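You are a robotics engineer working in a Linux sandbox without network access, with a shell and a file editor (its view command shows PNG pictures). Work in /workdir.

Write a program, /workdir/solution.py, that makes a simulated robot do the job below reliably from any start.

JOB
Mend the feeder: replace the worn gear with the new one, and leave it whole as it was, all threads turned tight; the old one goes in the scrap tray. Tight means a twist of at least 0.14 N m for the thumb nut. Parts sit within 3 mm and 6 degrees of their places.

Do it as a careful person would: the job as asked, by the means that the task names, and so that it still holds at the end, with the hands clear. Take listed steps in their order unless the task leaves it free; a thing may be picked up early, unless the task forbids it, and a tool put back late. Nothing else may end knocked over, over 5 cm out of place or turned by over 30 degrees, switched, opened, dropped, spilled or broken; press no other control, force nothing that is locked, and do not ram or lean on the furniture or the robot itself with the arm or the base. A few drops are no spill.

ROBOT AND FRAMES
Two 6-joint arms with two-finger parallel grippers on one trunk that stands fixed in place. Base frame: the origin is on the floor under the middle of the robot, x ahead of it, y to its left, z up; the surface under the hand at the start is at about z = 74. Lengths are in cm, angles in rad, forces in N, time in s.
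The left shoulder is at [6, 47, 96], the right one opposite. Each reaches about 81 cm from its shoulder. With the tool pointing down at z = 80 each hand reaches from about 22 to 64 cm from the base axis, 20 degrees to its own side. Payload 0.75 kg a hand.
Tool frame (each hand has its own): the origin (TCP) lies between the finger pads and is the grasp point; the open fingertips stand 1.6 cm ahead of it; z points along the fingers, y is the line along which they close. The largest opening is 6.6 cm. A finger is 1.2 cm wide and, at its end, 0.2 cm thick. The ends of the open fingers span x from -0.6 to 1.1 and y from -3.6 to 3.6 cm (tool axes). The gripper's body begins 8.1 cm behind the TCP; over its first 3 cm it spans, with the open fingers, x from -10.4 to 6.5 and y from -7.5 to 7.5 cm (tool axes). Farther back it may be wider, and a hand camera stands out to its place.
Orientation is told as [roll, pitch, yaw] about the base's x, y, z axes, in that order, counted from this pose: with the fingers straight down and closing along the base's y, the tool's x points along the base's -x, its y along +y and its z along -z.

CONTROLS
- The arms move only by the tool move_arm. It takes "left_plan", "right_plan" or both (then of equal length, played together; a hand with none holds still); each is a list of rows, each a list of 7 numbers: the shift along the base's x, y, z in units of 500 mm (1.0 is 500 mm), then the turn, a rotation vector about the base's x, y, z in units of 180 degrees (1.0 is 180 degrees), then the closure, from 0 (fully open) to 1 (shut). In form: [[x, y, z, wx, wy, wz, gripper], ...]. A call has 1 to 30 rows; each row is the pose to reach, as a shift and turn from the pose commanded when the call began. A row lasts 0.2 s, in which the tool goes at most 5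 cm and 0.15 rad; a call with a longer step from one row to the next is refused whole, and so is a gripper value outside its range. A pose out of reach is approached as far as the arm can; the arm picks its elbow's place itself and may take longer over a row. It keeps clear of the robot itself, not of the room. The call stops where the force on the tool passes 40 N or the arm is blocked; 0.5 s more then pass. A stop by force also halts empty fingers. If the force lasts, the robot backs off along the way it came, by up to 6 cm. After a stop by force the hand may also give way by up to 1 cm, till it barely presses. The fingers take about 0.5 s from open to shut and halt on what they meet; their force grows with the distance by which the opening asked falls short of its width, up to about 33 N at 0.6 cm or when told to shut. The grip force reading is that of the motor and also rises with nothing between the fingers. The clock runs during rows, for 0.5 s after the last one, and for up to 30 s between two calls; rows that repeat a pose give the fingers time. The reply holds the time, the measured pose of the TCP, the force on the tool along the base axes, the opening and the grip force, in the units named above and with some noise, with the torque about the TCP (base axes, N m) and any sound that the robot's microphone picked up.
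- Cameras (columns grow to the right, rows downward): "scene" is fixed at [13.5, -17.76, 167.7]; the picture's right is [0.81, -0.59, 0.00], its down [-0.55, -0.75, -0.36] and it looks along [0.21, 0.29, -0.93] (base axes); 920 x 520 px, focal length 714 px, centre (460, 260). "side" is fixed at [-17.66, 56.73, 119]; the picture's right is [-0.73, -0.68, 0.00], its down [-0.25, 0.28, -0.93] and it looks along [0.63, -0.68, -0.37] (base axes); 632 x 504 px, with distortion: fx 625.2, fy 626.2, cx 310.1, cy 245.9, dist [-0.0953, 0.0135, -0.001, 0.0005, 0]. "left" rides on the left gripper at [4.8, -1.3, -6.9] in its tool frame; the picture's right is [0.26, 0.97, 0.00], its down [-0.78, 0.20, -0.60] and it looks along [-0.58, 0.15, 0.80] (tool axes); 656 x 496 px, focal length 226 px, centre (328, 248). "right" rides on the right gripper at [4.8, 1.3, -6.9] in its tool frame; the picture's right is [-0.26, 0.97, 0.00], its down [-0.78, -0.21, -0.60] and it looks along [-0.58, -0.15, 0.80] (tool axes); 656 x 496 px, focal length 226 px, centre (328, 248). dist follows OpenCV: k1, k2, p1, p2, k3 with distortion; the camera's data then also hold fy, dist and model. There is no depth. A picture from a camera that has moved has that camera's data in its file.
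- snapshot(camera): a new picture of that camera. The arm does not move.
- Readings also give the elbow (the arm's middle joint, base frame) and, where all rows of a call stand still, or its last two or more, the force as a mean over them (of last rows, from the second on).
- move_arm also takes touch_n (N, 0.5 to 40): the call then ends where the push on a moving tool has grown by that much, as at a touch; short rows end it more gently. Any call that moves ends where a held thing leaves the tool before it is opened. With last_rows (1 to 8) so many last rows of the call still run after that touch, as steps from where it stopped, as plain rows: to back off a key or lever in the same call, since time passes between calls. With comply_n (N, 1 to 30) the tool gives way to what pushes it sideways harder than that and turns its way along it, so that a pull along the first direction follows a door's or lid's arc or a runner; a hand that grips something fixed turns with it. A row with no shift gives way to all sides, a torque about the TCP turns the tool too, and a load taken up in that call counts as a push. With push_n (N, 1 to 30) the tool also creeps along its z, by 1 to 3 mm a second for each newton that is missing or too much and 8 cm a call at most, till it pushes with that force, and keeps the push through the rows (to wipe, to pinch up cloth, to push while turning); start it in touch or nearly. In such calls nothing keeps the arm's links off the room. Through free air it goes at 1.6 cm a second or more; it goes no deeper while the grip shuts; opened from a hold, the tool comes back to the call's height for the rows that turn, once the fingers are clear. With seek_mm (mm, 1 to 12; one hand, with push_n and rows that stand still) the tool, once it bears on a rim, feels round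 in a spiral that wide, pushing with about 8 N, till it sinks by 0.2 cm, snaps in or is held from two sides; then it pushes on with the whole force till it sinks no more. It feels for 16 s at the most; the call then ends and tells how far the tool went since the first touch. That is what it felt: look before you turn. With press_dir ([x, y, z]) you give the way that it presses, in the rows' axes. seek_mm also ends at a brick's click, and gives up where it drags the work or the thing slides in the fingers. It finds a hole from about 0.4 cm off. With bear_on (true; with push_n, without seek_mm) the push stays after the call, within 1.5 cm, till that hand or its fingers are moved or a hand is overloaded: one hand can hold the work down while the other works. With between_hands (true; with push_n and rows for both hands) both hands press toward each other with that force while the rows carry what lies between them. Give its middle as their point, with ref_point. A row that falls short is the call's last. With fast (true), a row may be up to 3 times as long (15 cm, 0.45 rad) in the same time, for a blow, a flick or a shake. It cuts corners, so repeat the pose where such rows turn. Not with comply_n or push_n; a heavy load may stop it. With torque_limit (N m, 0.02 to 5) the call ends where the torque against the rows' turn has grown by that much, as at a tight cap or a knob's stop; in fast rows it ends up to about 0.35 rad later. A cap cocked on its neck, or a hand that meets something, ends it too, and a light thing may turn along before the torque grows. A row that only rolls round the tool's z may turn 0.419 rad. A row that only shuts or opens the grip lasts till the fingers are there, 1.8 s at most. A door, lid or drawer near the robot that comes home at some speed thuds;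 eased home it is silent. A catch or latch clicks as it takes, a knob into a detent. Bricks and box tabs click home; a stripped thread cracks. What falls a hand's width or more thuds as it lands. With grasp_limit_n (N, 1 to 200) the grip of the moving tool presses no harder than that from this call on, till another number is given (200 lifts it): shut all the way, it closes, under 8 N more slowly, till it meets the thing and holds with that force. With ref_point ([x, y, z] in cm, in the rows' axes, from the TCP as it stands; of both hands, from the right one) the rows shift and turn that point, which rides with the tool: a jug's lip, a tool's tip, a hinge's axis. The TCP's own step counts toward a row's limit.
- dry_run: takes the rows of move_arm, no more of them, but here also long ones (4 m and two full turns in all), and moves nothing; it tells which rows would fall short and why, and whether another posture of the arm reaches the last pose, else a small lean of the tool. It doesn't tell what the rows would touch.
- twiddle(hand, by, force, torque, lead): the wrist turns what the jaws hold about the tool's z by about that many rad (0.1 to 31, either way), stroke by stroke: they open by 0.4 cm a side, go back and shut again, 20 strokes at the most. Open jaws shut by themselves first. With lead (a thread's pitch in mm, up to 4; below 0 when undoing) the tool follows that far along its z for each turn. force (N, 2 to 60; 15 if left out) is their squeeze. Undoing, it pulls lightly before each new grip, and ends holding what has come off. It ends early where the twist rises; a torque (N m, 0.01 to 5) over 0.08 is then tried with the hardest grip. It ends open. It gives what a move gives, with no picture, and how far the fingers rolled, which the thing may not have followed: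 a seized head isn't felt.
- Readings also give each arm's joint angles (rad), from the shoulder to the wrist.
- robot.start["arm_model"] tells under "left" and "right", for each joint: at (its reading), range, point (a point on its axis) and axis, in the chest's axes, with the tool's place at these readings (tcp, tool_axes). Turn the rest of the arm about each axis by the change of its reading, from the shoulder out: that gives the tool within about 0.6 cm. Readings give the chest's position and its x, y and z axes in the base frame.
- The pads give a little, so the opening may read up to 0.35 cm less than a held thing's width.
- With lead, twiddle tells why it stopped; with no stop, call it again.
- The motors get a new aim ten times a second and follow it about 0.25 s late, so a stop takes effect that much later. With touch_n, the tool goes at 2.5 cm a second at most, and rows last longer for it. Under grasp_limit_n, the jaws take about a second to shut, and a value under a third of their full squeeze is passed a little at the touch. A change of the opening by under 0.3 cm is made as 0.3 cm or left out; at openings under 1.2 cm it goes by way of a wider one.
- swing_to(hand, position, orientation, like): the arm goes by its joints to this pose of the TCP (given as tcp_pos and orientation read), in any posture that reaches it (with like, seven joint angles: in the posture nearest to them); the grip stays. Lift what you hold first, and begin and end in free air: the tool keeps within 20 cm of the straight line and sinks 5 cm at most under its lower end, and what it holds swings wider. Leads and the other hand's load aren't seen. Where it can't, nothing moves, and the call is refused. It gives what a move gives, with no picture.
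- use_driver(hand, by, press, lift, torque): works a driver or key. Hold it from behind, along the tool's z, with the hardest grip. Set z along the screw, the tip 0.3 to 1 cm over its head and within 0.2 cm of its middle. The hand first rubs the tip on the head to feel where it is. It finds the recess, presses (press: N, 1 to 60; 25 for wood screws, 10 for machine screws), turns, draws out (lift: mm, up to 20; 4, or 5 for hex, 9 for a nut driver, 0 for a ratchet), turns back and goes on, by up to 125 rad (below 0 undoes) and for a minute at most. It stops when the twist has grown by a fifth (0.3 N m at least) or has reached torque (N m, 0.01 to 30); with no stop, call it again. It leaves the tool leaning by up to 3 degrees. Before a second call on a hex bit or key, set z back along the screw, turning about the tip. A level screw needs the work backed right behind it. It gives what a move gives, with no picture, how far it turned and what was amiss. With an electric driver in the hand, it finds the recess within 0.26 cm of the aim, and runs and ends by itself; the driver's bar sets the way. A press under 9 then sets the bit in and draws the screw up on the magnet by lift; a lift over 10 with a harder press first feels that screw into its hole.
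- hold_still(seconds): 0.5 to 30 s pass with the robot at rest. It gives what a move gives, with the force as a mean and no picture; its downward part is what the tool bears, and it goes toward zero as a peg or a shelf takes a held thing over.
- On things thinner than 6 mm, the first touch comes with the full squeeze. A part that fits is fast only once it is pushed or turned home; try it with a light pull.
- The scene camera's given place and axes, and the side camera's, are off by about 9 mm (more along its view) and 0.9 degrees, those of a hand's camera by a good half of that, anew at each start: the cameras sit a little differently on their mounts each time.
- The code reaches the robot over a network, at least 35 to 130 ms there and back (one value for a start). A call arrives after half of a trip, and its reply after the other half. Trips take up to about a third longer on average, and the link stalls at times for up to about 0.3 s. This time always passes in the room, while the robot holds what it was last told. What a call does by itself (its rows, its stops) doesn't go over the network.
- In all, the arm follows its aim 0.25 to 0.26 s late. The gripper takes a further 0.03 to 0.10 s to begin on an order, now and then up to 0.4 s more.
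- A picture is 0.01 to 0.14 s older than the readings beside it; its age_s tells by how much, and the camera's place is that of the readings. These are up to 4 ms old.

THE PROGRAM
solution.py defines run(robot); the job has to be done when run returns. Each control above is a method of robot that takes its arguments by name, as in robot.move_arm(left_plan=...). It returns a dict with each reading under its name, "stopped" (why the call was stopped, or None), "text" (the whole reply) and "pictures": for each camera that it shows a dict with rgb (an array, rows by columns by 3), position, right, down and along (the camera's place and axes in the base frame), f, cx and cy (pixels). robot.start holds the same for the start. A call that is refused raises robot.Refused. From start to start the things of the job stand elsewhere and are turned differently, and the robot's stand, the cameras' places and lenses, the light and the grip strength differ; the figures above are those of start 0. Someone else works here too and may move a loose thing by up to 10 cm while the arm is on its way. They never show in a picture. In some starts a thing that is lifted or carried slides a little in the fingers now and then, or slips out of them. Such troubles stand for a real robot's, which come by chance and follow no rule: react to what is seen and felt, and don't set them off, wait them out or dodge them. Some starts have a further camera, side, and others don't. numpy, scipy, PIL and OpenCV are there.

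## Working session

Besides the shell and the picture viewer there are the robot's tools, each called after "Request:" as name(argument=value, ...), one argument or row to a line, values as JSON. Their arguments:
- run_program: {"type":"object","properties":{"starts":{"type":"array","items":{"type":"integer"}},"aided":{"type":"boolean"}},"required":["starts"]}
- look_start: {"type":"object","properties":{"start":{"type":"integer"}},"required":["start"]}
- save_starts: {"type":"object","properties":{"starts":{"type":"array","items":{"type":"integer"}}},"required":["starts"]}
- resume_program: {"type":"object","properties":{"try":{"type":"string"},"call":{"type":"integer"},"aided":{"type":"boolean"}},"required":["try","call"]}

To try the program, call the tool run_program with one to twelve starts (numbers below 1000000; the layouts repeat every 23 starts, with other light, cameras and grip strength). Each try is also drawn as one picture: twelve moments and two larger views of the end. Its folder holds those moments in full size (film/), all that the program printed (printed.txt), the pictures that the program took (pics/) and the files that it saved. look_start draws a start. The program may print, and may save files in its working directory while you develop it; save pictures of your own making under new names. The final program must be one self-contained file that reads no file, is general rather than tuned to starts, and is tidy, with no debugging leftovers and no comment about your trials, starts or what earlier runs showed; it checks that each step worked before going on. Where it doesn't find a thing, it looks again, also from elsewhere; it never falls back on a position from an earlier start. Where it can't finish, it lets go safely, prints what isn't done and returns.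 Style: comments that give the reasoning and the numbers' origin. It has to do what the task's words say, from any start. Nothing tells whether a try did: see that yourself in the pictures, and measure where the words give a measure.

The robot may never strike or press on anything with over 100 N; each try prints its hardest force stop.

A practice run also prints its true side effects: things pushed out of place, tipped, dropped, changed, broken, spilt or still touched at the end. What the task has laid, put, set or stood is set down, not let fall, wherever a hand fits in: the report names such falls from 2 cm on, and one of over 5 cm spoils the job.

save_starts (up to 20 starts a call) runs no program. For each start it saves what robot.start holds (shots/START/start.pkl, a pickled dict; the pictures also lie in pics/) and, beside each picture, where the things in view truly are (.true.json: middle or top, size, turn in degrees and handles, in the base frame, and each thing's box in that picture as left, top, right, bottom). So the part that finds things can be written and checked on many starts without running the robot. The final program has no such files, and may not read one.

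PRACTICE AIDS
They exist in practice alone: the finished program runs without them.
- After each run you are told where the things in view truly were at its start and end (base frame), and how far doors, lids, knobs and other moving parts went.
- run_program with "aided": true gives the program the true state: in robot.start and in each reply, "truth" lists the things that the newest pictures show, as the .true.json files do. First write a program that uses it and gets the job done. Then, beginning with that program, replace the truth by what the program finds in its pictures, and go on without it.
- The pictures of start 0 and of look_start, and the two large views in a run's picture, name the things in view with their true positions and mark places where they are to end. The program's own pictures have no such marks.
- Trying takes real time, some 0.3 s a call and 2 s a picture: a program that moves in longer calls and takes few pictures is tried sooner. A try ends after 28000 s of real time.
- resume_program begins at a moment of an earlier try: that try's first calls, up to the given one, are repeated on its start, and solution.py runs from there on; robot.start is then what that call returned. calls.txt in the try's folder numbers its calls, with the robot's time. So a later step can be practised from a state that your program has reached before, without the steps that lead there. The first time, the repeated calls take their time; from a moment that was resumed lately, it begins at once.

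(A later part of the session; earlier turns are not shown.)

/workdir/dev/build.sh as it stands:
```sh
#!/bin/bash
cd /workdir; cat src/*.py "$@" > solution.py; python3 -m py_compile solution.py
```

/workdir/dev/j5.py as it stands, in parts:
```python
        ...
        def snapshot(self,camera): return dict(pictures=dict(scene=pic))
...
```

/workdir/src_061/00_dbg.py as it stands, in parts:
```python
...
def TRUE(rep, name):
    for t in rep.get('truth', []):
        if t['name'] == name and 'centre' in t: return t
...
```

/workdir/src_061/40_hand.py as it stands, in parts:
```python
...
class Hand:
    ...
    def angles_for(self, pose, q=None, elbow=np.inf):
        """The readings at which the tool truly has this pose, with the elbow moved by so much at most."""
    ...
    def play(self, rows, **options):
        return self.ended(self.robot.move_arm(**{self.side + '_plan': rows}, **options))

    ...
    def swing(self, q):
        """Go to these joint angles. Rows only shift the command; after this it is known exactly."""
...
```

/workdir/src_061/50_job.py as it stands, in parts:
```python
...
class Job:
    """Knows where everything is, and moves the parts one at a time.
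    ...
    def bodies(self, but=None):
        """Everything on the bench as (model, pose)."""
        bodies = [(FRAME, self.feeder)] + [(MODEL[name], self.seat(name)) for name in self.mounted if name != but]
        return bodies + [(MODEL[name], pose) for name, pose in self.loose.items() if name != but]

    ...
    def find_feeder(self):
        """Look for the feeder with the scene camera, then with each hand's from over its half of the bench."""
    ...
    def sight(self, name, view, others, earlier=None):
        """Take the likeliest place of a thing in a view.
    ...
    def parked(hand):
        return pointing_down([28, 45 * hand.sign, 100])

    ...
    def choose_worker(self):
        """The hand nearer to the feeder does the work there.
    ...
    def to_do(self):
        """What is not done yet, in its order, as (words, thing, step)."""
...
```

Request:
run_program(
  starts=[2071,2072,2073,2074,2075,2076,2077,2078,2079,2080,2081,2082],
)

```text
start 2071: the program ran to its end; ended at 718 s after 671 calls; force stops 0; side effects: none; picture: runs/061_start2071/film.png
truly, at the start (base frame, cm): new gear middle [54.4, 24.4, 75.4], turned -99.0 degrees; feeder cover middle [51.0, 10.0, 81.6], turned -90.0 degrees; thumb nut middle [51.0, 6.7, 82.7], turned -90.0 degrees; feed wheel middle [51.0, 10.0, 83.2], turned -90.0 degrees; worn gear middle [51.0, 10.0, 80.0], turned -90.0 degrees; scrap tray top [39.7, 18.2, 74.4], turned 70.0 degrees; blue fuse middle [47.5, 40.2, 75.8], turned -90.0 degrees; terminal block middle [53.0, 40.2, 75.8], turned -90.0 degrees; red fuse middle [47.5, 45.8, 75.8], turned -90.0 degrees; terminal block middle [53.0, 45.8, 75.8], turned -90.0 degrees; module stand middle [53.0, 43.0, 74.7],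 turned -90.0 degrees; memory card middle [58.5, 43.0, 76.2], turned -90.0 degrees; spares dish middle [54.4, 24.4, 74.6], turned -99.0 degrees; scrap tray middle [39.7, 18.2, 75.1], turned 70.0 degrees; fan bridge middle [37.0, 64.0, 74.7], turned -87.0 degrees; printer controller middle [53.5, 64.0, 76.5], turned -90.0 degrees
truly, at the end (base frame, cm): new gear middle [51.0, 10.0, 80.0], turned -99.0 degrees; feeder cover middle [50.9, 10.0, 81.6], turned -90.0 degrees; thumb nut middle [51.0, 6.7, 82.7], turned -173.0 degrees; feed wheel middle [51.0, 10.0, 83.2], turned -89.0 degrees; worn gear middle [39.6, 18.2, 75.4], turned -99.0 degrees; scrap tray top [39.8, 18.1, 74.4], turned 70.0 degrees; red fuse middle [47.5, 45.8, 75.8], turned -90.0 degrees; blue fuse middle [47.5, 40.2, 75.8], turned -90.0 degrees; fan bridge middle [37.0, 64.0, 74.7], turned -87.0 degrees; terminal block middle [53.0, 45.8, 75.8], turned -90.0 degrees; terminal block middle [53.0, 40.2, 75.8], turned -90.0 degrees; module stand middle [53.0, 43.0, 74.7], turned -90.0 degrees; scrap tray middle [39.8, 18.1, 75.1], turned 70.0 degrees; memory card middle [58.5, 43.0, 76.2], turned -90.0 degrees; spares dish middle [54.4, 24.4, 74.6], turned -99.0 degrees; printer controller middle [53.5, 64.0, 76.5], turned -90.0 degrees

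start 2072: the program ran to its end; ended at 622 s after 602 calls; force stops 0; side effects: none; picture: runs/061_start2072/film.png
truly, at the start (base frame, cm): new gear middle [33.4, 24.8, 75.4], turned -58.0 degrees; feeder cover middle [41.0, 15.0, 81.6], turned -90.0 degrees; thumb nut middle [41.0, 11.7, 82.7], turned -90.0 degrees; feed wheel middle [41.0, 15.0, 83.2], turned -90.0 degrees; worn gear middle [41.0, 15.0, 80.0], turned -90.0 degrees; scrap tray top [34.8, 4.7, 74.4], turned -79.0 degrees; scrap tray middle [34.8, 4.7, 75.1], turned -79.0 degrees; blue fuse middle [37.5, 45.2, 75.8], turned -90.0 degrees; terminal block middle [43.0, 45.2, 75.8], turned -90.0 degrees; red fuse middle [37.5, 50.8, 75.8], turned -90.0 degrees; terminal block middle [43.0, 50.8, 75.8], turned -90.0 degrees; memory card middle [48.5, 48.0, 76.2], turned -90.0 degrees; module stand middle [43.0, 48.0, 74.7], turned -90.0 degrees; spares dish middle [33.4, 24.8, 74.6], turned -58.0 degrees; printer controller middle [43.5, 69.0, 76.5], turned -90.0 degrees; feeder leaflet middle [65.9, 22.3, 87.3], turned -90.0 degrees
truly, at the end (base frame, cm): new gear middle [41.0, 15.0, 80.0], turned -58.0 degrees; feeder cover middle [41.0, 15.0, 81.6], turned -90.0 degrees; thumb nut middle [41.0, 11.7, 82.7], turned -162.0 degrees; feed wheel middle [41.0, 15.0, 83.2], turned -90.0 degrees; worn gear middle [34.7, 4.5, 75.4], turned -90.0 degrees; scrap tray top [34.8, 4.7, 74.4], turned -79.0 degrees; blue fuse middle [37.5, 45.2, 75.8], turned -90.0 degrees; red fuse middle [37.5, 50.8, 75.8], turned -90.0 degrees; terminal block middle [43.0, 45.2, 75.8], turned -90.0 degrees; terminal block middle [43.0, 50.8, 75.8], turned -90.0 degrees; module stand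 middle [43.0, 48.0, 74.7], turned -90.0 degrees; memory card middle [48.5, 48.0, 76.2], turned -90.0 degrees; spares dish middle [33.4, 24.8, 74.6], turned -58.0 degrees; printer controller middle [43.5, 69.0, 76.5], turned -90.0 degrees

start 2073: the program ran to its end; ended at 655 s after 632 calls; force stops 0; side effects: none; picture: runs/061_start2073/film.png
truly, at the start (base frame, cm): new gear middle [37.9, 21.8, 75.4], turned -74.0 degrees; feeder cover middle [46.0, 15.0, 81.6], turned -90.0 degrees; thumb nut middle [46.0, 11.7, 82.7], turned -90.0 degrees; feed wheel middle [46.0, 15.0, 83.2], turned -90.0 degrees; worn gear middle [46.0, 15.0, 80.0], turned -90.0 degrees; scrap tray top [48.8, 2.4, 74.4], turned 43.0 degrees; blue fuse middle [42.5, 45.2, 75.8], turned -90.0 degrees; scrap tray middle [48.8, 2.4, 75.1], turned 43.0 degrees; terminal block middle [48.0, 45.2, 75.8], turned -90.0 degrees; spares dish middle [37.9, 21.8, 74.6], turned -74.0 degrees; red fuse middle [42.5, 50.8, 75.8], turned -90.0 degrees; terminal block middle [48.0, 50.8, 75.8], turned -90.0 degrees; module stand middle [48.0, 48.0, 74.7], turned -90.0 degrees; memory card middle [53.5, 48.0, 76.2], turned -90.0 degrees; feeder leaflet middle [69.9, 16.1, 87.3], turned -93.0 degrees
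truly, at the end (base frame, cm): new gear middle [46.0, 15.0, 80.0], turned -74.0 degrees; feeder cover middle [46.0, 15.0, 81.6], turned -90.0 degrees; thumb nut middle [46.0, 11.7, 82.7], turned -178.0 degrees; feed wheel middle [46.0, 15.0, 83.2], turned -90.0 degrees; worn gear middle [48.0, 3.3, 75.4], turned -30.0 degrees; scrap tray top [48.8, 2.4, 74.4], turned 43.0 degrees; blue fuse middle [42.5, 45.2, 75.8], turned -90.0 degrees; red fuse middle [42.5, 50.8, 75.8], turned -90.0 degrees; terminal block middle [48.0, 45.2, 75.8], turned -90.0 degrees; terminal block middle [48.0, 50.8, 75.8], turned -90.0 degrees; module stand middle [48.0, 48.0, 74.7], turned -90.0 degrees; fan bridge middle [32.0, 69.0, 74.7], turned -87.0 degrees; memory card middle [53.5, 48.0, 76.2], turned -90.0 degrees; spares dish middle [37.9, 21.8, 74.6], turned -74.0 degrees; printer controller middle [48.5, 69.0, 76.5], turned -90.0 degrees

start 2074: the program ran to its end; ended at 1036 s after 685 calls; force stops 0; side effects: none; picture: runs/061_start2074/film.png
truly, at the start (base frame, cm): new gear middle [27.4, 14.5, 75.4], turned -111.0 degrees; feeder cover middle [41.0, 0.0, 81.6], turned -90.0 degrees; thumb nut middle [41.0, -3.3, 82.7], turned -90.0 degrees; feed wheel middle [41.0, 0.0, 83.2], turned -90.0 degrees; worn gear middle [41.0, 0.0, 80.0], turned -90.0 degrees; scrap tray top [40.6, -13.6, 74.4], turned -106.0 degrees; spares dish middle [27.4, 14.5, 74.6], turned -111.0 degrees; scrap tray middle [40.6, -13.6, 75.1], turned -106.0 degrees; blue fuse middle [37.5, 30.2, 75.8], turned -90.0 degrees; terminal block middle [43.0, 30.2, 75.8], turned -90.0 degrees; feeder leaflet middle [61.7, -0.4, 87.3], turned -90.0 degrees; red fuse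 middle [37.5, 35.8, 75.8], turned -90.0 degrees; module stand middle [43.0, 33.0, 74.7], turned -90.0 degrees; memory card middle [48.5, 33.0, 76.2], turned -90.0 degrees; terminal block middle [43.0, 35.8, 75.8], turned -90.0 degrees
truly, at the end (base frame, cm): new gear middle [41.0, 0.0, 80.0], turned -110.0 degrees; feeder cover middle [22.2, -12.0, 74.4], turned -85.0 degrees; thumb nut middle [28.8, 2.5, 74.7], turned 84.0 degrees; feed wheel middle [29.6, -3.5, 74.8], turned -91.0 degrees; worn gear middle [40.6, -13.5, 75.4], turned -100.0 degrees; scrap tray top [40.6, -13.6, 74.4], turned -106.0 degrees; fan bridge middle [27.0, 54.0, 74.7], turned -87.0 degrees; red fuse middle [37.5, 35.8, 75.8], turned -90.0 degrees; terminal block middle [43.0, 35.8, 75.8], turned -90.0 degrees; blue fuse middle [37.5, 30.2, 75.8], turned -90.0 degrees; printer controller middle [43.5, 54.0, 76.5], turned -90.0 degrees; terminal block middle [43.0, 30.2, 75.8], turned -90.0 degrees; module stand middle [43.0, 33.0, 74.7], turned -90.0 degrees; memory card middle [48.5, 33.0, 76.2], turned -90.0 degrees; stepper driver middle [38.5, 71.6, 75.7], turned -86.0 degrees; stepper driver middle [43.9, 71.6, 75.7], turned -98.0 degrees
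Trying again: the cover is not where it was.
Trying again: the fingers came down on something at the cover.
Trying again: the fingers came down on something at the cover.
Trying again: the fingers came down on something at the cover.
Trying again: the fingers came down on something at the cover.
Trying again: the cover is not where it was.
Trying again: the cover is not to be seen.
Trying again: there is no room for the gripper at the cover.
Trying again: the fingers came down on something at the cover.
Trying again: the fingers came down on something at the cover.
Trying again: the fingers came down on something at the cover.
Trying again: the cover is not where it was.
Trying again: the cover is not to be seen.
Trying again: there is no room for the gripper at the cover.
Trying again: the fingers came down on something at the cover.
Trying again: the fingers came down on something at the cover.
Trying again: the fingers came down on something at the cover.
Not finished: all tries to get clear of the cover have failed.
Not done: get clear of the cover; put on the cover; put on the thumb nut; fasten the thumb nut; put on the feed wheel; fasten the feed wheel

start 2075: the program ran to its end; ended at 684 s after 634 calls; force stops 0; side effects: none; picture: runs/061_start2075/film.png
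truly, at the start (base frame, cm): new gear middle [28.0, 16.0, 75.4], turned -65.0 degrees; feeder cover middle [41.0, 5.0, 81.6], turned -90.0 degrees; thumb nut middle [41.0, 1.7, 82.7], turned -90.0 degrees; feed wheel middle [41.0, 5.0, 83.2], turned -90.0 degrees; worn gear middle [41.0, 5.0, 80.0], turned -90.0 degrees; scrap tray top [31.5, 1.2, 74.4], turned -85.0 degrees; scrap tray middle [31.5, 1.2, 75.1], turned -85.0 degrees; spares dish middle [28.0, 16.0, 74.6], turned -65.0 degrees; blue fuse middle [37.5, 35.2, 75.8], turned -90.0 degrees; feeder leaflet middle [64.0, 6.4, 87.3], turned -100.0 degrees; terminal block middle [43.0, 35.2, 75.8], turned -90.0 degrees; red fuse middle [37.5, 40.8, 75.8], turned -90.0 degrees; module stand middle [43.0, 38.0, 74.7], turned -90.0 degrees; terminal block middle [43.0, 40.8, 75.8], turned -90.0 degrees; memory card middle [48.5, 38.0, 76.2], turned -90.0 degrees
truly, at the end (base frame, cm): new gear middle [41.0, 5.0, 80.0], turned -66.0 degrees; feeder cover middle [41.0, 5.0, 81.6], turned -91.0 degrees; thumb nut middle [41.0, 1.7, 82.7], turned 167.0 degrees; feed wheel middle [41.0, 5.0, 83.2], turned -81.0 degrees; worn gear middle [31.5, 1.3, 75.4], turned -90.0 degrees; scrap tray top [31.5, 1.2, 74.4], turned -85.0 degrees; red fuse middle [37.5, 40.8, 75.8], turned -90.0 degrees; blue fuse middle [37.5, 35.2, 75.8], turned -90.0 degrees; terminal block middle [43.0, 40.8, 75.8], turned -90.0 degrees; terminal block middle [43.0, 35.2, 75.8], turned -90.0 degrees; fan bridge middle [27.0, 59.0, 74.7], turned -87.0 degrees; module stand middle [43.0, 38.0, 74.7], turned -90.0 degrees; memory card middle [48.5, 38.0, 76.2], turned -90.0 degrees; printer controller middle [43.5, 59.0, 76.5], turned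 -90.0 degrees; spares dish middle [28.0, 16.0, 74.6], turned -65.0 degrees; stepper driver middle [38.5, 76.6, 75.7], turned -86.0 degrees

start 2076: the program ran to its end; ended at 724 s after 692 calls; force stops 0; side effects: none; picture: runs/061_start2076/film.png
truly, at the start (base frame, cm): new gear middle [31.1, 19.7, 75.4], turned -78.0 degrees; feeder cover middle [46.0, 10.0, 81.6], turned -90.0 degrees; thumb nut middle [46.0, 6.7, 82.7], turned -90.0 degrees; feed wheel middle [46.0, 10.0, 83.2], turned -90.0 degrees; worn gear middle [46.0, 10.0, 80.0], turned -90.0 degrees; scrap tray top [44.4, -4.7, 74.4], turned -63.0 degrees; spares dish middle [31.1, 19.7, 74.6], turned -78.0 degrees; scrap tray middle [44.4, -4.7, 75.1], turned -63.0 degrees; blue fuse middle [42.5, 40.2, 75.8], turned -90.0 degrees; terminal block middle [48.0, 40.2, 75.8], turned -90.0 degrees; red fuse middle [42.5, 45.8, 75.8], turned -90.0 degrees; module stand middle [48.0, 43.0, 74.7], turned -90.0 degrees; terminal block middle [48.0, 45.8, 75.8], turned -90.0 degrees; memory card middle [53.5, 43.0, 76.2], turned -90.0 degrees
truly, at the end (base frame, cm): new gear middle [46.0, 10.0, 80.0], turned -78.0 degrees; feeder cover middle [46.0, 10.0, 81.6], turned -90.0 degrees; thumb nut middle [46.0, 6.7, 82.7], turned 168.0 degrees; feed wheel middle [46.0, 10.0, 83.2], turned -89.0 degrees; worn gear middle [44.5, -4.4, 75.4], turned -89.0 degrees; scrap tray top [44.4, -4.7, 74.4], turned -63.0 degrees; red fuse middle [42.5, 45.8, 75.8], turned -90.0 degrees; blue fuse middle [42.5, 40.2, 75.8], turned -90.0 degrees; fan bridge middle [32.0, 64.0, 74.7], turned -87.0 degrees; terminal block middle [48.0, 45.8, 75.8], turned -90.0 degrees; terminal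 block middle [48.0, 40.2, 75.8], turned -90.0 degrees; module stand middle [48.0, 43.0, 74.7], turned -90.0 degrees; memory card middle [53.5, 43.0, 76.2], turned -90.0 degrees; spares dish middle [31.1, 19.7, 74.6], turned -78.0 degrees; printer controller middle [48.5, 64.0, 76.5], turned -90.0 degrees

start 2077: the program ran to its end; ended at 775 s after 717 calls; force stops 0; side effects: none; picture: runs/061_start2077/film.png
truly, at the start (base frame, cm): new gear middle [36.7, 10.0, 75.4], turned -57.0 degrees; feeder cover middle [46.0, -5.0, 81.6], turned -90.0 degrees; thumb nut middle [46.0, -8.3, 82.7], turned -90.0 degrees; feed wheel middle [46.0, -5.0, 83.2], turned -90.0 degrees; worn gear middle [46.0, -5.0, 80.0], turned -90.0 degrees; scrap tray top [41.6, -19.6, 74.4], turned 142.0 degrees; spares dish middle [36.7, 10.0, 74.6], turned -57.0 degrees; blue fuse middle [42.5, 25.2, 75.8], turned -90.0 degrees; terminal block middle [48.0, 25.2, 75.8], turned -90.0 degrees; red fuse middle [42.5, 30.8, 75.8], turned -90.0 degrees; scrap tray middle [41.6, -19.6, 75.1], turned 142.0 degrees; module stand middle [48.0, 28.0, 74.7], turned -90.0 degrees; terminal block middle [48.0, 30.8, 75.8], turned -90.0 degrees; memory card middle [53.5, 28.0, 76.2], turned -90.0 degrees; feeder leaflet middle [66.2, -10.9, 87.3], turned -92.0 degrees
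truly, at the end (base frame, cm): new gear middle [46.0, -5.0, 80.0], turned 10.0 degrees; feeder cover middle [46.0, -5.0, 81.6], turned -90.0 degrees; thumb nut middle [46.0, -8.3, 82.7], turned 95.0 degrees; feed wheel middle [46.0, -5.0, 83.2], turned -91.0 degrees; worn gear middle [41.7, -19.5, 75.4], turned -93.0 degrees; scrap tray top [41.6, -19.6, 74.4], turned 142.0 degrees; fan bridge middle [32.0, 49.0, 74.7], turned -87.0 degrees; red fuse middle [42.5, 30.8, 75.8], turned -90.0 degrees; printer controller middle [48.5, 49.0, 76.5], turned -90.0 degrees; stepper driver middle [43.5, 66.6, 75.7], turned -86.0 degrees; terminal block middle [48.0, 30.8, 75.8], turned -90.0 degrees; blue fuse middle [42.5, 25.2, 75.8], turned -90.0 degrees; scrap tray middle [41.6, -19.6, 75.1], turned 142.0 degrees; module stand middle [48.0, 28.0, 74.7], turned -90.0 degrees; terminal block middle [48.0, 25.2, 75.8], turned -90.0 degrees; antistatic pad middle [49.0, 69.0, 74.3], turned -90.0 degrees
Trying again: the new gear slipped out of the fingers.

start 2078: the program ran to its end; ended at 736 s after 680 calls; force stops 0; side effects: none; picture: runs/061_start2078/film.png
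truly, at the start (base frame, cm): new gear middle [30.3, 11.9, 75.4], turned -108.0 degrees; feeder cover middle [41.0, 0.0, 81.6], turned -90.0 degrees; thumb nut middle [41.0, -3.3, 82.7], turned -90.0 degrees; feed wheel middle [41.0, 0.0, 83.2], turned -90.0 degrees; worn gear middle [41.0, 0.0, 80.0], turned -90.0 degrees; scrap tray top [35.7, -16.1, 74.4], turned -76.0 degrees; scrap tray middle [35.7, -16.1, 75.1], turned -76.0 degrees; spares dish middle [30.3, 11.9, 74.6], turned -108.0 degrees; blue fuse middle [37.5, 30.2, 75.8], turned -90.0 degrees; terminal block middle [43.0, 30.2, 75.8], turned -90.0 degrees; red fuse middle [37.5, 35.8, 75.8], turned -90.0 degrees; module stand middle [43.0, 33.0, 74.7], turned -90.0 degrees; terminal block middle [43.0, 35.8, 75.8], turned -90.0 degrees; memory card middle [48.5, 33.0, 76.2], turned -90.0 degrees; feeder leaflet middle [66.6, 1.1, 87.3], turned -89.0 degrees
truly, at the end (base frame, cm): new gear middle [41.0, 0.0, 80.0], turned -109.0 degrees; feeder cover middle [41.0, 0.0, 81.6], turned -90.0 degrees; thumb nut middle [41.0, -3.3, 82.7], turned 93.0 degrees; feed wheel middle [41.0, 0.0, 83.2], turned -94.0 degrees; worn gear middle [35.7, -15.9, 75.4], turned -90.0 degrees; scrap tray top [35.7, -16.0, 74.4], turned -76.0 degrees; fan bridge middle [27.0, 54.0, 74.7], turned -87.0 degrees; red fuse middle [37.5, 35.8, 75.8], turned -90.0 degrees; terminal block middle [43.0, 35.8, 75.8], turned -90.0 degrees; blue fuse middle [37.5, 30.2, 75.8], turned -90.0 degrees; printer controller middle [43.5, 54.0, 76.5], turned -90.0 degrees; terminal block middle [43.0, 30.2, 75.8], turned -90.0 degrees; module stand middle [43.0, 33.0, 74.7], turned -90.0 degrees; memory card middle [48.5, 33.0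, 76.2], turned -90.0 degrees; scrap tray middle [35.7, -16.0, 75.1], turned -76.0 degrees; stepper driver middle [43.9, 71.6, 75.7], turned -98.0 degrees

start 2079: the program ran to its end; ended at 786 s after 720 calls; force stops 0; side effects: none; picture: runs/061_start2079/film.png
truly, at the start (base frame, cm): new gear middle [29.9, 15.5, 75.4], turned -106.0 degrees; feeder cover middle [46.0, 10.0, 81.6], turned -90.0 degrees; thumb nut middle [46.0, 6.7, 82.7], turned -90.0 degrees; feed wheel middle [46.0, 10.0, 83.2], turned -90.0 degrees; worn gear middle [46.0, 10.0, 80.0], turned -90.0 degrees; scrap tray top [43.6, -6.0, 74.4], turned -31.0 degrees; scrap tray middle [43.6, -6.0, 75.1], turned -31.0 degrees; spares dish middle [29.9, 15.5, 74.6], turned -106.0 degrees; blue fuse middle [42.5, 40.2, 75.8], turned -90.0 degrees; terminal block middle [48.0, 40.2, 75.8], turned -90.0 degrees; red fuse middle [42.5, 45.8, 75.8], turned -90.0 degrees
truly, at the end (base frame, cm): new gear middle [46.0, 10.0, 80.0], turned -106.0 degrees; feeder cover middle [46.1, 9.9, 81.6], turned -90.0 degrees; thumb nut middle [46.0, 6.7, 82.7], turned 169.0 degrees; feed wheel middle [46.0, 10.0, 83.2], turned -76.0 degrees; worn gear middle [43.7, -6.0, 75.4], turned -97.0 degrees; scrap tray top [43.6, -6.0, 74.4], turned -31.0 degrees; red fuse middle [42.5, 45.8, 75.8], turned -90.0 degrees; blue fuse middle [42.5, 40.2, 75.8], turned -90.0 degrees; terminal block middle [48.0, 45.8, 75.8], turned -90.0 degrees; fan bridge middle [32.0, 64.0, 74.7], turned -87.0 degrees; terminal block middle [48.0, 40.2, 75.8], turned -90.0 degrees; module stand middle [48.0, 43.0, 74.7], turned -90.0 degrees; memory card middle [53.5, 43.0, 76.2], turned -90.0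 degrees; printer controller middle [48.5, 64.0, 76.5], turned -90.0 degrees; spares dish middle [29.9, 15.5, 74.6], turned -106.0 degrees
Trying again: the worn gear slipped out of the fingers.

start 2080: the program ran to its end; ended at 782 s after 682 calls; force stops 0; side effects: none; picture: runs/061_start2080/film.png
truly, at the start (base frame, cm): new gear middle [32.7, 9.4, 75.4], turned -90.0 degrees; feeder cover middle [41.0, 0.0, 81.6], turned -90.0 degrees; thumb nut middle [41.0, -3.3, 82.7], turned -90.0 degrees; feed wheel middle [41.0, 0.0, 83.2], turned -90.0 degrees; worn gear middle [41.0, 0.0, 80.0], turned -90.0 degrees; scrap tray top [33.9, -18.2, 74.4], turned -60.0 degrees; scrap tray middle [33.9, -18.2, 75.1], turned -60.0 degrees; spares dish middle [32.7, 9.4, 74.6], turned -90.0 degrees; blue fuse middle [37.5, 30.2, 75.8], turned -90.0 degrees; terminal block middle [43.0, 30.2, 75.8], turned -90.0 degrees; red fuse middle [37.5, 35.8, 75.8], turned -90.0 degrees; feeder leaflet middle [63.1, -2.3, 87.3], turned -99.0 degrees; module stand middle [43.0, 33.0, 74.7], turned -90.0 degrees; memory card middle [48.5, 33.0, 76.2], turned -90.0 degrees
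truly, at the end (base frame, cm): new gear middle [41.0, 0.0, 80.0], turned -92.0 degrees; feeder cover middle [41.0, 0.0, 81.6], turned -90.0 degrees; thumb nut middle [41.0, -3.3, 82.7], turned 75.0 degrees; feed wheel middle [41.0, 0.0, 83.2], turned -91.0 degrees; worn gear middle [34.0, -18.0, 75.4], turned -91.0 degrees; scrap tray top [33.9, -18.2, 74.4], turned -60.0 degrees; fan bridge middle [27.0, 54.0, 74.7], turned -87.0 degrees; red fuse middle [37.5, 35.8, 75.8], turned -90.0 degrees; blue fuse middle [37.5, 30.2, 75.8], turned -90.0 degrees; terminal block middle [43.0, 35.8, 75.8], turned -90.0 degrees; terminal block middle [43.0, 30.2, 75.8], turned -90.0 degrees; module stand middle [43.0, 33.0, 74.7], turned -90.0 degrees; printer controller middle [43.5, 54.0, 76.5], turned -90.0 degrees; memory card middle [48.5, 33.0, 76.2], turned -90.0 degrees; scrap tray middle [33.9, -18.2, 75.1], turned -60.0 degrees; stepper driver middle [38.5, 71.6, 75.7], turned -86.0 degrees

start 2081: the program ran to its end; ended at 655 s after 632 calls; force stops 0; side effects: none; picture: runs/061_start2081/film.png
truly, at the start (base frame, cm): new gear middle [31.0, 28.2, 75.4], turned -62.0 degrees; feeder cover middle [46.0, 15.0, 81.6], turned -90.0 degrees; thumb nut middle [46.0, 11.7, 82.7], turned -90.0 degrees; feed wheel middle [46.0, 15.0, 83.2], turned -90.0 degrees; worn gear middle [46.0, 15.0, 80.0], turned -90.0 degrees; scrap tray top [43.5, 4.5, 74.4], turned -119.0 degrees; scrap tray middle [43.5, 4.5, 75.1], turned -119.0 degrees; spares dish middle [31.0, 28.2, 74.6], turned -62.0 degrees; blue fuse middle [42.5, 45.2, 75.8], turned -90.0 degrees; terminal block middle [48.0, 45.2, 75.8], turned -90.0 degrees; red fuse middle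 [42.5, 50.8, 75.8], turned -90.0 degrees; module stand middle [48.0, 48.0, 74.7], turned -90.0 degrees; terminal block middle [48.0, 50.8, 75.8], turned -90.0 degrees
truly, at the end (base frame, cm): new gear middle [46.0, 15.0, 80.0], turned -61.0 degrees; feeder cover middle [46.1, 15.0, 81.6], turned -90.0 degrees; thumb nut middle [46.0, 11.7, 82.7], turned -178.0 degrees; feed wheel middle [46.0, 15.0, 83.2], turned -90.0 degrees; worn gear middle [43.4, 4.4, 75.4], turned -60.0 degrees; scrap tray top [43.5, 4.5, 74.4], turned -119.0 degrees; blue fuse middle [42.5, 45.2, 75.8], turned -90.0 degrees; red fuse middle [42.5, 50.8, 75.8], turned -90.0 degrees; spares dish middle [31.0, 28.2, 74.6], turned -62.0 degrees; terminal block middle [48.0, 45.2, 75.8], turned -90.0 degrees; terminal block middle [48.0, 50.8, 75.8], turned -90.0 degrees; module stand middle [48.0, 48.0, 74.7], turned -90.0 degrees; memory card middle [53.5, 48.0, 76.2], turned -90.0 degrees; fan bridge middle [32.0, 69.0, 74.7], turned -87.0 degrees; printer controller middle [48.5, 69.0, 76.5], turned -90.0 degrees

start 2082: the program ran to its end; ended at 783 s after 681 calls; force stops 0; side effects: none; picture: runs/061_start2082/film.png
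truly, at the start (base frame, cm): new gear middle [50.1, 26.4, 75.4], turned -118.0 degrees; feeder cover middle [46.0, 10.0, 81.6], turned -90.0 degrees; thumb nut middle [46.0, 6.7, 82.7], turned -90.0 degrees; feed wheel middle [46.0, 10.0, 83.2], turned -90.0 degrees; worn gear middle [46.0, 10.0, 80.0], turned -90.0 degrees; scrap tray top [33.3, 13.0, 74.4], turned 141.0 degrees; scrap tray middle [33.3, 13.0, 75.1], turned 141.0 degrees; blue fuse middle [42.5, 40.2, 75.8], turned -90.0 degrees; spares dish middle [50.1, 26.4, 74.6], turned -118.0 degrees; terminal block middle [48.0, 40.2, 75.8], turned -90.0 degrees; red fuse middle [42.5, 45.8, 75.8], turned -90.0 degrees; module stand middle [48.0, 43.0, 74.7], turned -90.0 degrees; terminal block middle [48.0, 45.8, 75.8], turned -90.0 degrees; memory card middle [53.5, 43.0, 76.2], turned -90.0 degrees; feeder leaflet middle [70.1, 8.0, 87.3], turned -88.0 degrees
truly, at the end (base frame, cm): new gear middle [46.0, 10.0, 80.0], turned -117.0 degrees; feeder cover middle [46.0, 10.0, 81.6], turned -90.0 degrees; thumb nut middle [46.0, 6.7, 82.7], turned 163.0 degrees; feed wheel middle [46.0, 10.0, 83.2], turned -81.0 degrees; worn gear middle [33.3, 13.0, 75.4], turned -79.0 degrees; scrap tray top [33.3, 13.0, 74.4], turned 141.0 degrees; red fuse middle [42.5, 45.8, 75.8], turned -90.0 degrees; blue fuse middle [42.5, 40.2, 75.8], turned -90.0 degrees; terminal block middle [48.0, 45.8, 75.8], turned -90.0 degrees; fan bridge middle [32.0, 64.0, 74.7], turned -87.0 degrees; terminal block middle [48.0, 40.2, 75.8], turned -90.0 degrees; module stand middle [48.0, 43.0, 74.7], turned -90.0 degrees; memory card middle [53.5, 43.0, 76.2], turned -90.0 degrees; printer controller middle [48.5, 64.0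, 76.5], turned -90.0 degrees; spares dish middle [50.1, 26.4, 74.6], turned -118.0 degrees; scrap tray middle [33.3, 13.0, 75.1], turned 141.0 degrees
Trying again: the cover slipped out of the fingers.
```

```bash
cd /workdir; d=runs/061_start2074; ls $d/pics | grep png | tail -62 | head -30 | tr '\n' ' '; awk '{print $1,$4}' $d/calls.txt | sed -n '385,450p' | tr '\n' ' ' | sed 's/move_arm/m/g'
```

```text
267_right.png 286_right.png 291_left.png 293_left.png 296_left.png 300_left.png 306_left.png 319_left.png 335_left.png 341_right.png 348_right.png 360_right.png 366_right.png 398_right.png 407_right.png 411_right.png 420_scene.png 425_right.png 431_right.png 445_scene.png 450_right.png 457_right.png 469_scene.png 474_right.png 481_right.png 495_scene.png 500_right.png 507_right.png 520_scene.png 523_right.png 385 snapshot 386 dry_run 387 m 388 m 389 m 390 m 391 snapshot 392 dry_run 393 m 394 m 395 m 396 m 397 m 398 m 399 m 400 m 401 swing_to 402 m 403 swing_to 404 snapshot 405 dry_run 406 m 407 m 408 swing_to 409 snapshot 410 dry_run 411 m 412 m 413 m 414 m 415 m 416 snapshot 417 dry_run 418 m 419 m 420 m 421 m 422 m 423 m 424 swing_to 425 m 426 swing_to 427 snapshot 428 dry_run 429 m 430 m 431 swing_to 432 snapshot 433 dry_run 434 m 435 m 436 m 437 m 438 m 439 snapshot 440 dry_run 441 m 442 m 443 m 444 m 445 m 446 m 447 m 448 m 449 swing_to 450 m 
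```

View /workdir/runs/061_start2074/film.png

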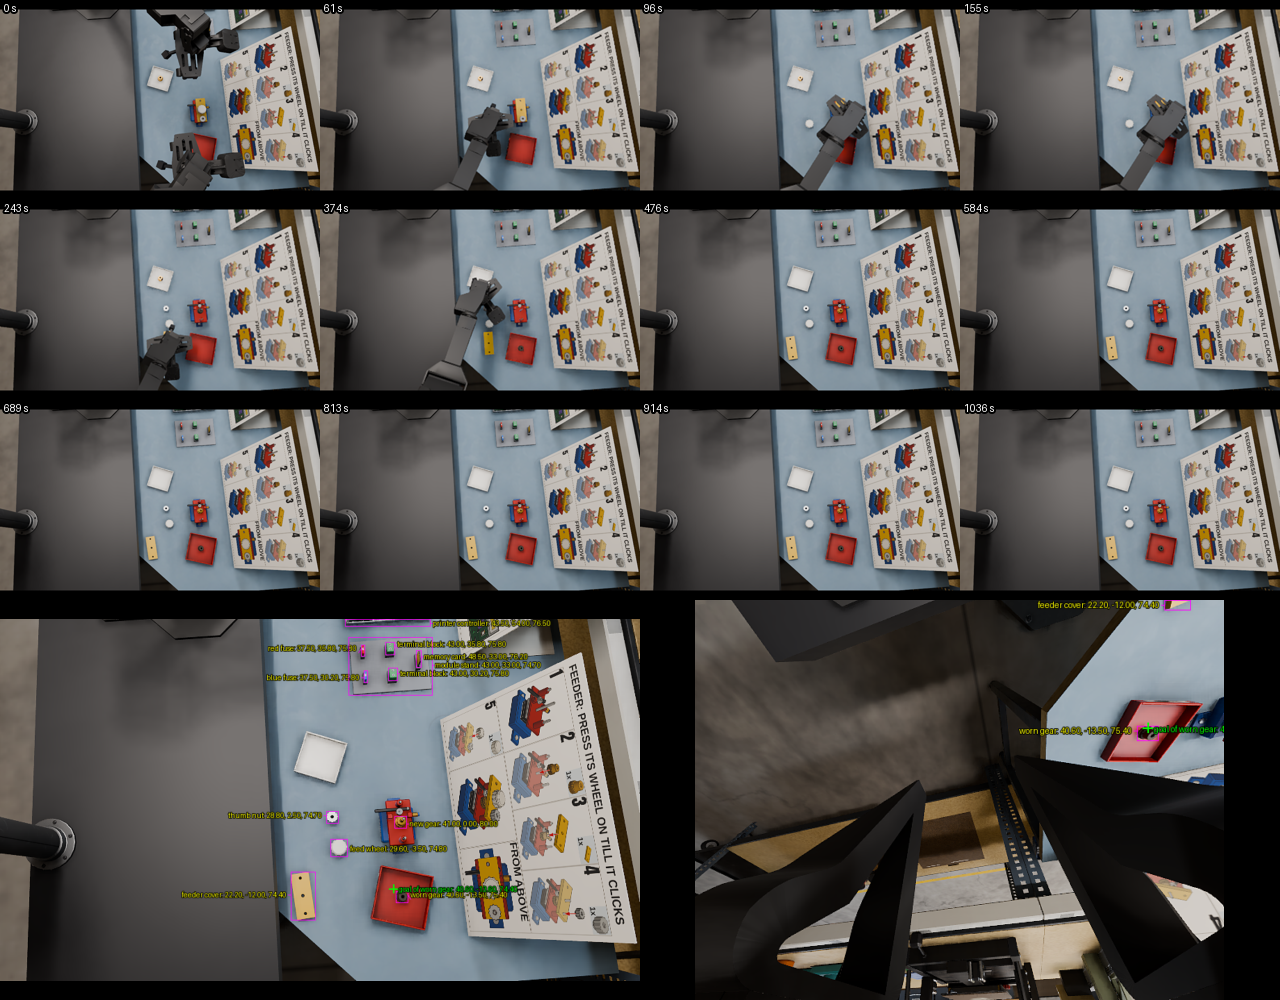

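```bash
cd /workdir; dev/build.sh; echo ok
```

```text
ok
```

Request:
run_program(
  starts=[2074],
  aided=true,
)

```text
start 2074: the program ran to its end; ended at 755 s after 696 calls; force stops 0; side effects: none; picture: runs/062_start2074/film.png
truly, at the start (base frame, cm): new gear middle [27.4, 14.5, 75.4], turned -111.0 degrees; feeder cover middle [41.0, 0.0, 81.6], turned -90.0 degrees; thumb nut middle [41.0, -3.3, 82.7], turned -90.0 degrees; feed wheel middle [41.0, 0.0, 83.2], turned -90.0 degrees; worn gear middle [41.0, 0.0, 80.0], turned -90.0 degrees; scrap tray top [40.6, -13.6, 74.4], turned -106.0 degrees; spares dish middle [27.4, 14.5, 74.6], turned -111.0 degrees; scrap tray middle [40.6, -13.6, 75.1], turned -106.0 degrees; blue fuse middle [37.5, 30.2, 75.8], turned -90.0 degrees; terminal block middle [43.0, 30.2, 75.8], turned -90.0 degrees; feeder leaflet middle [61.7, -0.4, 87.3], turned -90.0 degrees; red fuse middle [37.5, 35.8, 75.8], turned -90.0 degrees; module stand middle [43.0, 33.0, 74.7], turned -90.0 degrees; memory card middle [48.5, 33.0, 76.2], turned -90.0 degrees; terminal block middle [43.0, 35.8, 75.8], turned -90.0 degrees
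truly, at the end (base frame, cm): new gear middle [41.0, 0.0, 80.0], turned 145.0 degrees; feeder cover middle [41.0, 0.0, 81.6], turned -90.0 degrees; thumb nut middle [41.0, -3.3, 82.7], turned 93.0 degrees; feed wheel middle [41.0, 0.0, 83.2], turned -91.0 degrees; worn gear middle [40.7, -13.5, 75.4], turned -91.0 degrees; scrap tray top [40.6, -13.6, 74.4], turned -106.0 degrees; fan bridge middle [27.0, 54.0, 74.7], turned -87.0 degrees; red fuse middle [37.5, 35.8, 75.8], turned -90.0 degrees; blue fuse middle [37.5, 30.2, 75.8], turned -90.0 degrees; terminal block middle [43.0, 35.8, 75.8], turned -90.0 degrees; printer controller middle [43.5, 54.0, 76.5], turned -90.0 degrees; module stand middle [43.0, 33.0, 74.7], turned -90.0 degrees; terminal block middle [43.0, 30.2, 75.8], turned -90.0 degrees; memory card middle [48.5, 33.0, 76.2], turned -90.0 degrees; stepper driver middle [38.5, 71.6, 75.7], turned -86.0 degrees; stepper driver middle [43.9, 71.6, 75.7], turned -98.0 degrees
```

```bash
cd /workdir; cp dev/final_061.py solution.py; d=runs/062_start2074; n=$(grep -n 'cover is not where' $d/log.txt | head -1 | cut -d: -f1); sed -n "$((n)),$((n+110))p" $d/log.txt | grep -v '   way\|ARRIVED\|^fixed' | sed 's/ est-true.* yaw/ yaw/' | cut -c1-200 | sed -n 1,64p
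```

```text
sed: -e expression #1, char 6: invalid usage of line address 0
```

```bash
cd /workdir; cat > dev/x_res.py <<'EOF'


# dev: go on from a resumed moment at which the new gear is on and the rest lies about
def _run(self):
    self.mounted = ['new']
    self.robot.snapshot(camera='scene')
    _J['F0'] = np.array(TRUE(dict(truth=_J['truth']), 'new gear')['centre']) * [1, 1, 0] + [0, 0, 74.0]
    for hand in self.hands:
        hand.swing(hand.angles_for(self.parked(hand)))
    self.find_feeder()
    for name in ('tray', 'dish', 'cover', 'wheel', 'nut', 'worn'):
        t = TRUE(dict(truth=_J['truth']), NAMES[name])
        self.last_seen[name] = (np.array(t['centre']) - _J['F0'] + self.feeder.p) * [1, 1, 0] + [0, 0, 74.0]
        self.sight(name, self.first_view, self.bodies())
    self.choose_worker()
    for _ in range(12):
        if 'cover' in self.mounted:
            break
        words, name, step = self.to_do()[0]
        try:
            LOG('MOVE', words, name, f'#{_J.get("n")}')
            step()
        except (Mishap, self.robot.Refused) as mishap:
            print(f'Trying again: {mishap}.')
            LOG('MISHAP', mishap, f'#{_J.get("n")}')
            self.upset = name
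Job.run = _run
EOF
dev/build.sh dev/x_res.py; sed -n '400,405p' runs/061_start2074/calls.txt
```

```text
400 469.1 s move_arm
401 469.8 s swing_to
402 474.8 s move_arm
403 475.6 s swing_to
404 475.7 s snapshot
405 484.6 s dry_run
```

Request:
resume_program(
  try="061_start2074",
  call=403,
  aided=true,
)

```text
start 2074: the program crashed; ended at 476 s after 0 calls; force stops 0; side effects: none; picture: runs/063_start2074/film.png
truly, at the start (base frame, cm): new gear middle [27.4, 14.5, 75.4], turned -111.0 degrees; feeder cover middle [41.0, 0.0, 81.6], turned -90.0 degrees; thumb nut middle [41.0, -3.3, 82.7], turned -90.0 degrees; feed wheel middle [41.0, 0.0, 83.2], turned -90.0 degrees; worn gear middle [41.0, 0.0, 80.0], turned -90.0 degrees; scrap tray top [40.6, -13.6, 74.4], turned -106.0 degrees; spares dish middle [27.4, 14.5, 74.6], turned -111.0 degrees; scrap tray middle [40.6, -13.6, 75.1], turned -106.0 degrees; blue fuse middle [37.5, 30.2, 75.8], turned -90.0 degrees; terminal block middle [43.0, 30.2, 75.8], turned -90.0 degrees; feeder leaflet middle [61.7, -0.4, 87.3], turned -90.0 degrees; red fuse middle [37.5, 35.8, 75.8], turned -90.0 degrees; module stand middle [43.0, 33.0, 74.7], turned -90.0 degrees; memory card middle [48.5, 33.0, 76.2], turned -90.0 degrees; terminal block middle [43.0, 35.8, 75.8], turned -90.0 degrees
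truly, at the end (base frame, cm): new gear middle [41.0, 0.0, 80.0], turned -110.0 degrees; feeder cover middle [22.2, -11.9, 74.4], turned -85.0 degrees; thumb nut middle [28.8, 2.5, 74.7], turned 84.0 degrees; feed wheel middle [29.6, -3.5, 74.8], turned -91.0 degrees; worn gear middle [40.6, -13.5, 75.4], turned -100.0 degrees; scrap tray top [40.6, -13.6, 74.4], turned -106.0 degrees; fan bridge middle [27.0, 54.0, 74.7], turned -87.0 degrees; red fuse middle [37.5, 35.8, 75.8], turned -90.0 degrees; terminal block middle [43.0, 35.8, 75.8], turned -90.0 degrees; blue fuse middle [37.5, 30.2, 75.8], turned -90.0 degrees; printer controller middle [43.5, 54.0, 76.5], turned -90.0 degrees; terminal block middle [43.0, 30.2, 75.8], turned -90.0 degrees; module stand middle [43.0, 33.0, 74.7], turned -90.0 degrees; memory card middle [48.5, 33.0, 76.2], turned -90.0 degrees; stepper driver middle [38.5, 71.6, 75.7], turned -86.0 degrees; stepper driver middle [43.9, 71.6, 75.7], turned -98.0 degrees
Traceback (most recent call last):
  File "solution.py", line 1964, in run
    job = Job(robot)
  File "solution.py", line 1174, in __init__
    self.hands = [Hand(robot, 'left'), Hand(robot, 'right')]
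                  ~~~~^^^^^^^^^^^^^^^
  File "solution.py", line 747, in __init__
    seen = View(robot.start['pictures'][side]).pose @ self.given_mount.inv()
                ~~~~~~~~~~~~~~~~~~~~~~~^^^^^^
KeyError: 'left'
```

```bash
cd /workdir; cp dev/final_061.py solution.py; d=$(ls -d runs/063*); echo $d; n=$(grep -n '^MOVE' $d/log.txt | head -1 | cut -d: -f1); sed -n "$((n)),$((n+110))p" $d/log.txt | grep -v '   way\|ARRIVED\|^fixed' | sed 's/ est-true.* yaw/ yaw/' | cut -c1-220 | sed -n 1,50p
```

```text
runs/063_start2074sed: -e expression #1, char 6: invalid usage of line address 0
```

```bash
cd /workdir; cat >> dev/x_res.py <<'EOF'
_real_run = run
def run(robot):
    robot.start['pictures'] = {side: robot.snapshot(camera=side)['pictures'][side] for side in ('left', 'right')}
    _real_run(robot)
EOF
dev/build.sh dev/x_res.py
```

```text
(no output)
```

Request:
resume_program(
  try="061_start2074",
  call=403,
  aided=true,
)

```text
start 2074: the program crashed; ended at 478 s after 6 calls; force stops 0; side effects: none; picture: runs/064_start2074/film.png
truly, at the start (base frame, cm): new gear middle [27.4, 14.5, 75.4], turned -111.0 degrees; feeder cover middle [41.0, 0.0, 81.6], turned -90.0 degrees; thumb nut middle [41.0, -3.3, 82.7], turned -90.0 degrees; feed wheel middle [41.0, 0.0, 83.2], turned -90.0 degrees; worn gear middle [41.0, 0.0, 80.0], turned -90.0 degrees; scrap tray top [40.6, -13.6, 74.4], turned -106.0 degrees; spares dish middle [27.4, 14.5, 74.6], turned -111.0 degrees; scrap tray middle [40.6, -13.6, 75.1], turned -106.0 degrees; blue fuse middle [37.5, 30.2, 75.8], turned -90.0 degrees; terminal block middle [43.0, 30.2, 75.8], turned -90.0 degrees; feeder leaflet middle [61.7, -0.4, 87.3], turned -90.0 degrees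; red fuse middle [37.5, 35.8, 75.8], turned -90.0 degrees; module stand middle [43.0, 33.0, 74.7], turned -90.0 degrees; memory card middle [48.5, 33.0, 76.2], turned -90.0 degrees; terminal block middle [43.0, 35.8, 75.8], turned -90.0 degrees
truly, at the end (base frame, cm): new gear middle [41.0, 0.0, 80.0], turned -110.0 degrees; feeder cover middle [22.2, -11.9, 74.4], turned -85.0 degrees; thumb nut middle [28.8, 2.5, 74.7], turned 84.0 degrees; feed wheel middle [29.6, -3.5, 74.8], turned -91.0 degrees; worn gear middle [40.6, -13.5, 75.4], turned -100.0 degrees; scrap tray top [40.6, -13.6, 74.4], turned -106.0 degrees; fan bridge middle [27.0, 54.0, 74.7], turned -87.0 degrees; red fuse middle [37.5, 35.8, 75.8], turned -90.0 degrees; blue fuse middle [37.5, 30.2, 75.8], turned -90.0 degrees; terminal block middle [43.0, 35.8, 75.8], turned -90.0 degrees; printer controller middle [43.5, 54.0, 76.5], turned -90.0 degrees; terminal block middle [43.0, 30.2, 75.8], turned -90.0 degrees; module stand middle [43.0, 33.0, 74.7], turned -90.0 degrees; memory card middle [48.5, 33.0, 76.2], turned -90.0 degrees; stepper driver middle [38.5, 71.6, 75.7], turned -86.0 degrees; stepper driver middle [43.9, 71.6, 75.7], turned -98.0 degrees
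Traceback (most recent call last):
  File "solution.py", line 2003, in run
    _real_run(robot)
    ~~~~~~~~~^^^^^^^
  File "solution.py", line 1966, in run
    job.run()
    ~~~~~~~^^
  File "solution.py", line 1985, in _run
    self.last_seen[name] = (np.array(t['centre']) - _J['F0'] + self.feeder.p) * [1, 1, 0] + [0, 0, 74.0]
                                     ~^^^^^^^^^^
TypeError: 'NoneType' object is not subscriptable
```

```bash
cd /workdir; cp dev/final_061.py solution.py; d=$(ls -d runs/064*); echo $d; n=$(grep -n '^MOVE' $d/log.txt | head -1 | cut -d: -f1); sed -n "$((n)),$((n+110))p" $d/log.txt | grep -v '   way\|ARRIVED\|^fixed' | sed 's/ est-true.* yaw/ yaw/' | cut -c1-220 | sed -n 1,44p
```

```text
runs/064_start2074sed: -e expression #1, char 6: invalid usage of line address 0
```

```bash
cd /workdir; cmp solution.py dev/final_061.py && echo same; wc -l solution.py dev/final_061.py src/*.py; ls; cat dev/x_res.py; cat dev/build.sh; cat dev/final.sh
```

```text
same
  1877 solution.py
  1877 dev/final_061.py
    53 src/00_dbg.py
   167 src/10_geometry.py
   128 src/20_models.py
   301 src/30_vision.py
    39 src/35_bench.py
   456 src/40_hand.py
   828 src/50_job.py
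  5726 total
__pycache__
dev
pics
runs
shots
solution.py
src
src_025
src_028
src_031
src_034
src_042
src_043
src_046
src_053
src_061
start0
v


# dev: go on from a resumed moment at which the new gear is on and the rest lies about
def _run(self):
    self.mounted = ['new']
    self.robot.snapshot(camera='scene')
    _J['F0'] = np.array(TRUE(dict(truth=_J['truth']), 'new gear')['centre']) * [1, 1, 0] + [0, 0, 74.0]
    for hand in self.hands:
        hand.swing(hand.angles_for(self.parked(hand)))
    self.find_feeder()
    for name in ('tray', 'dish', 'cover', 'wheel', 'nut', 'worn'):
        t = TRUE(dict(truth=_J['truth']), NAMES[name])
        self.last_seen[name] = (np.array(t['centre']) - _J['F0'] + self.feeder.p) * [1, 1, 0] + [0, 0, 74.0]
        self.sight(name, self.first_view, self.bodies())
    self.choose_worker()
    for _ in range(12):
        if 'cover' in self.mounted:
            break
        words, name, step = self.to_do()[0]
        try:
            LOG('MOVE', words, name, f'#{_J.get("n")}')
            step()
        except (Mishap, self.robot.Refused) as mishap:
            print(f'Trying again: {mishap}.')
            LOG('MISHAP', mishap, f'#{_J.get("n")}')
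            self.upset = name
Job.run = _run
_real_run = run
def run(robot):
    robot.start['pictures'] = {side: robot.snapshot(camera=side)['pictures'][side] for side in ('left', 'right')}
    _real_run(robot)
#!/bin/bash
cd /workdir; cat src/*.py "$@" > solution.py; python3 -m py_compile solution.py
#!/bin/bash
cd /workdir; cat src/[1-5]*.py | grep -v '#dbg' > solution.py; python3 -m py_compile solution.py
```

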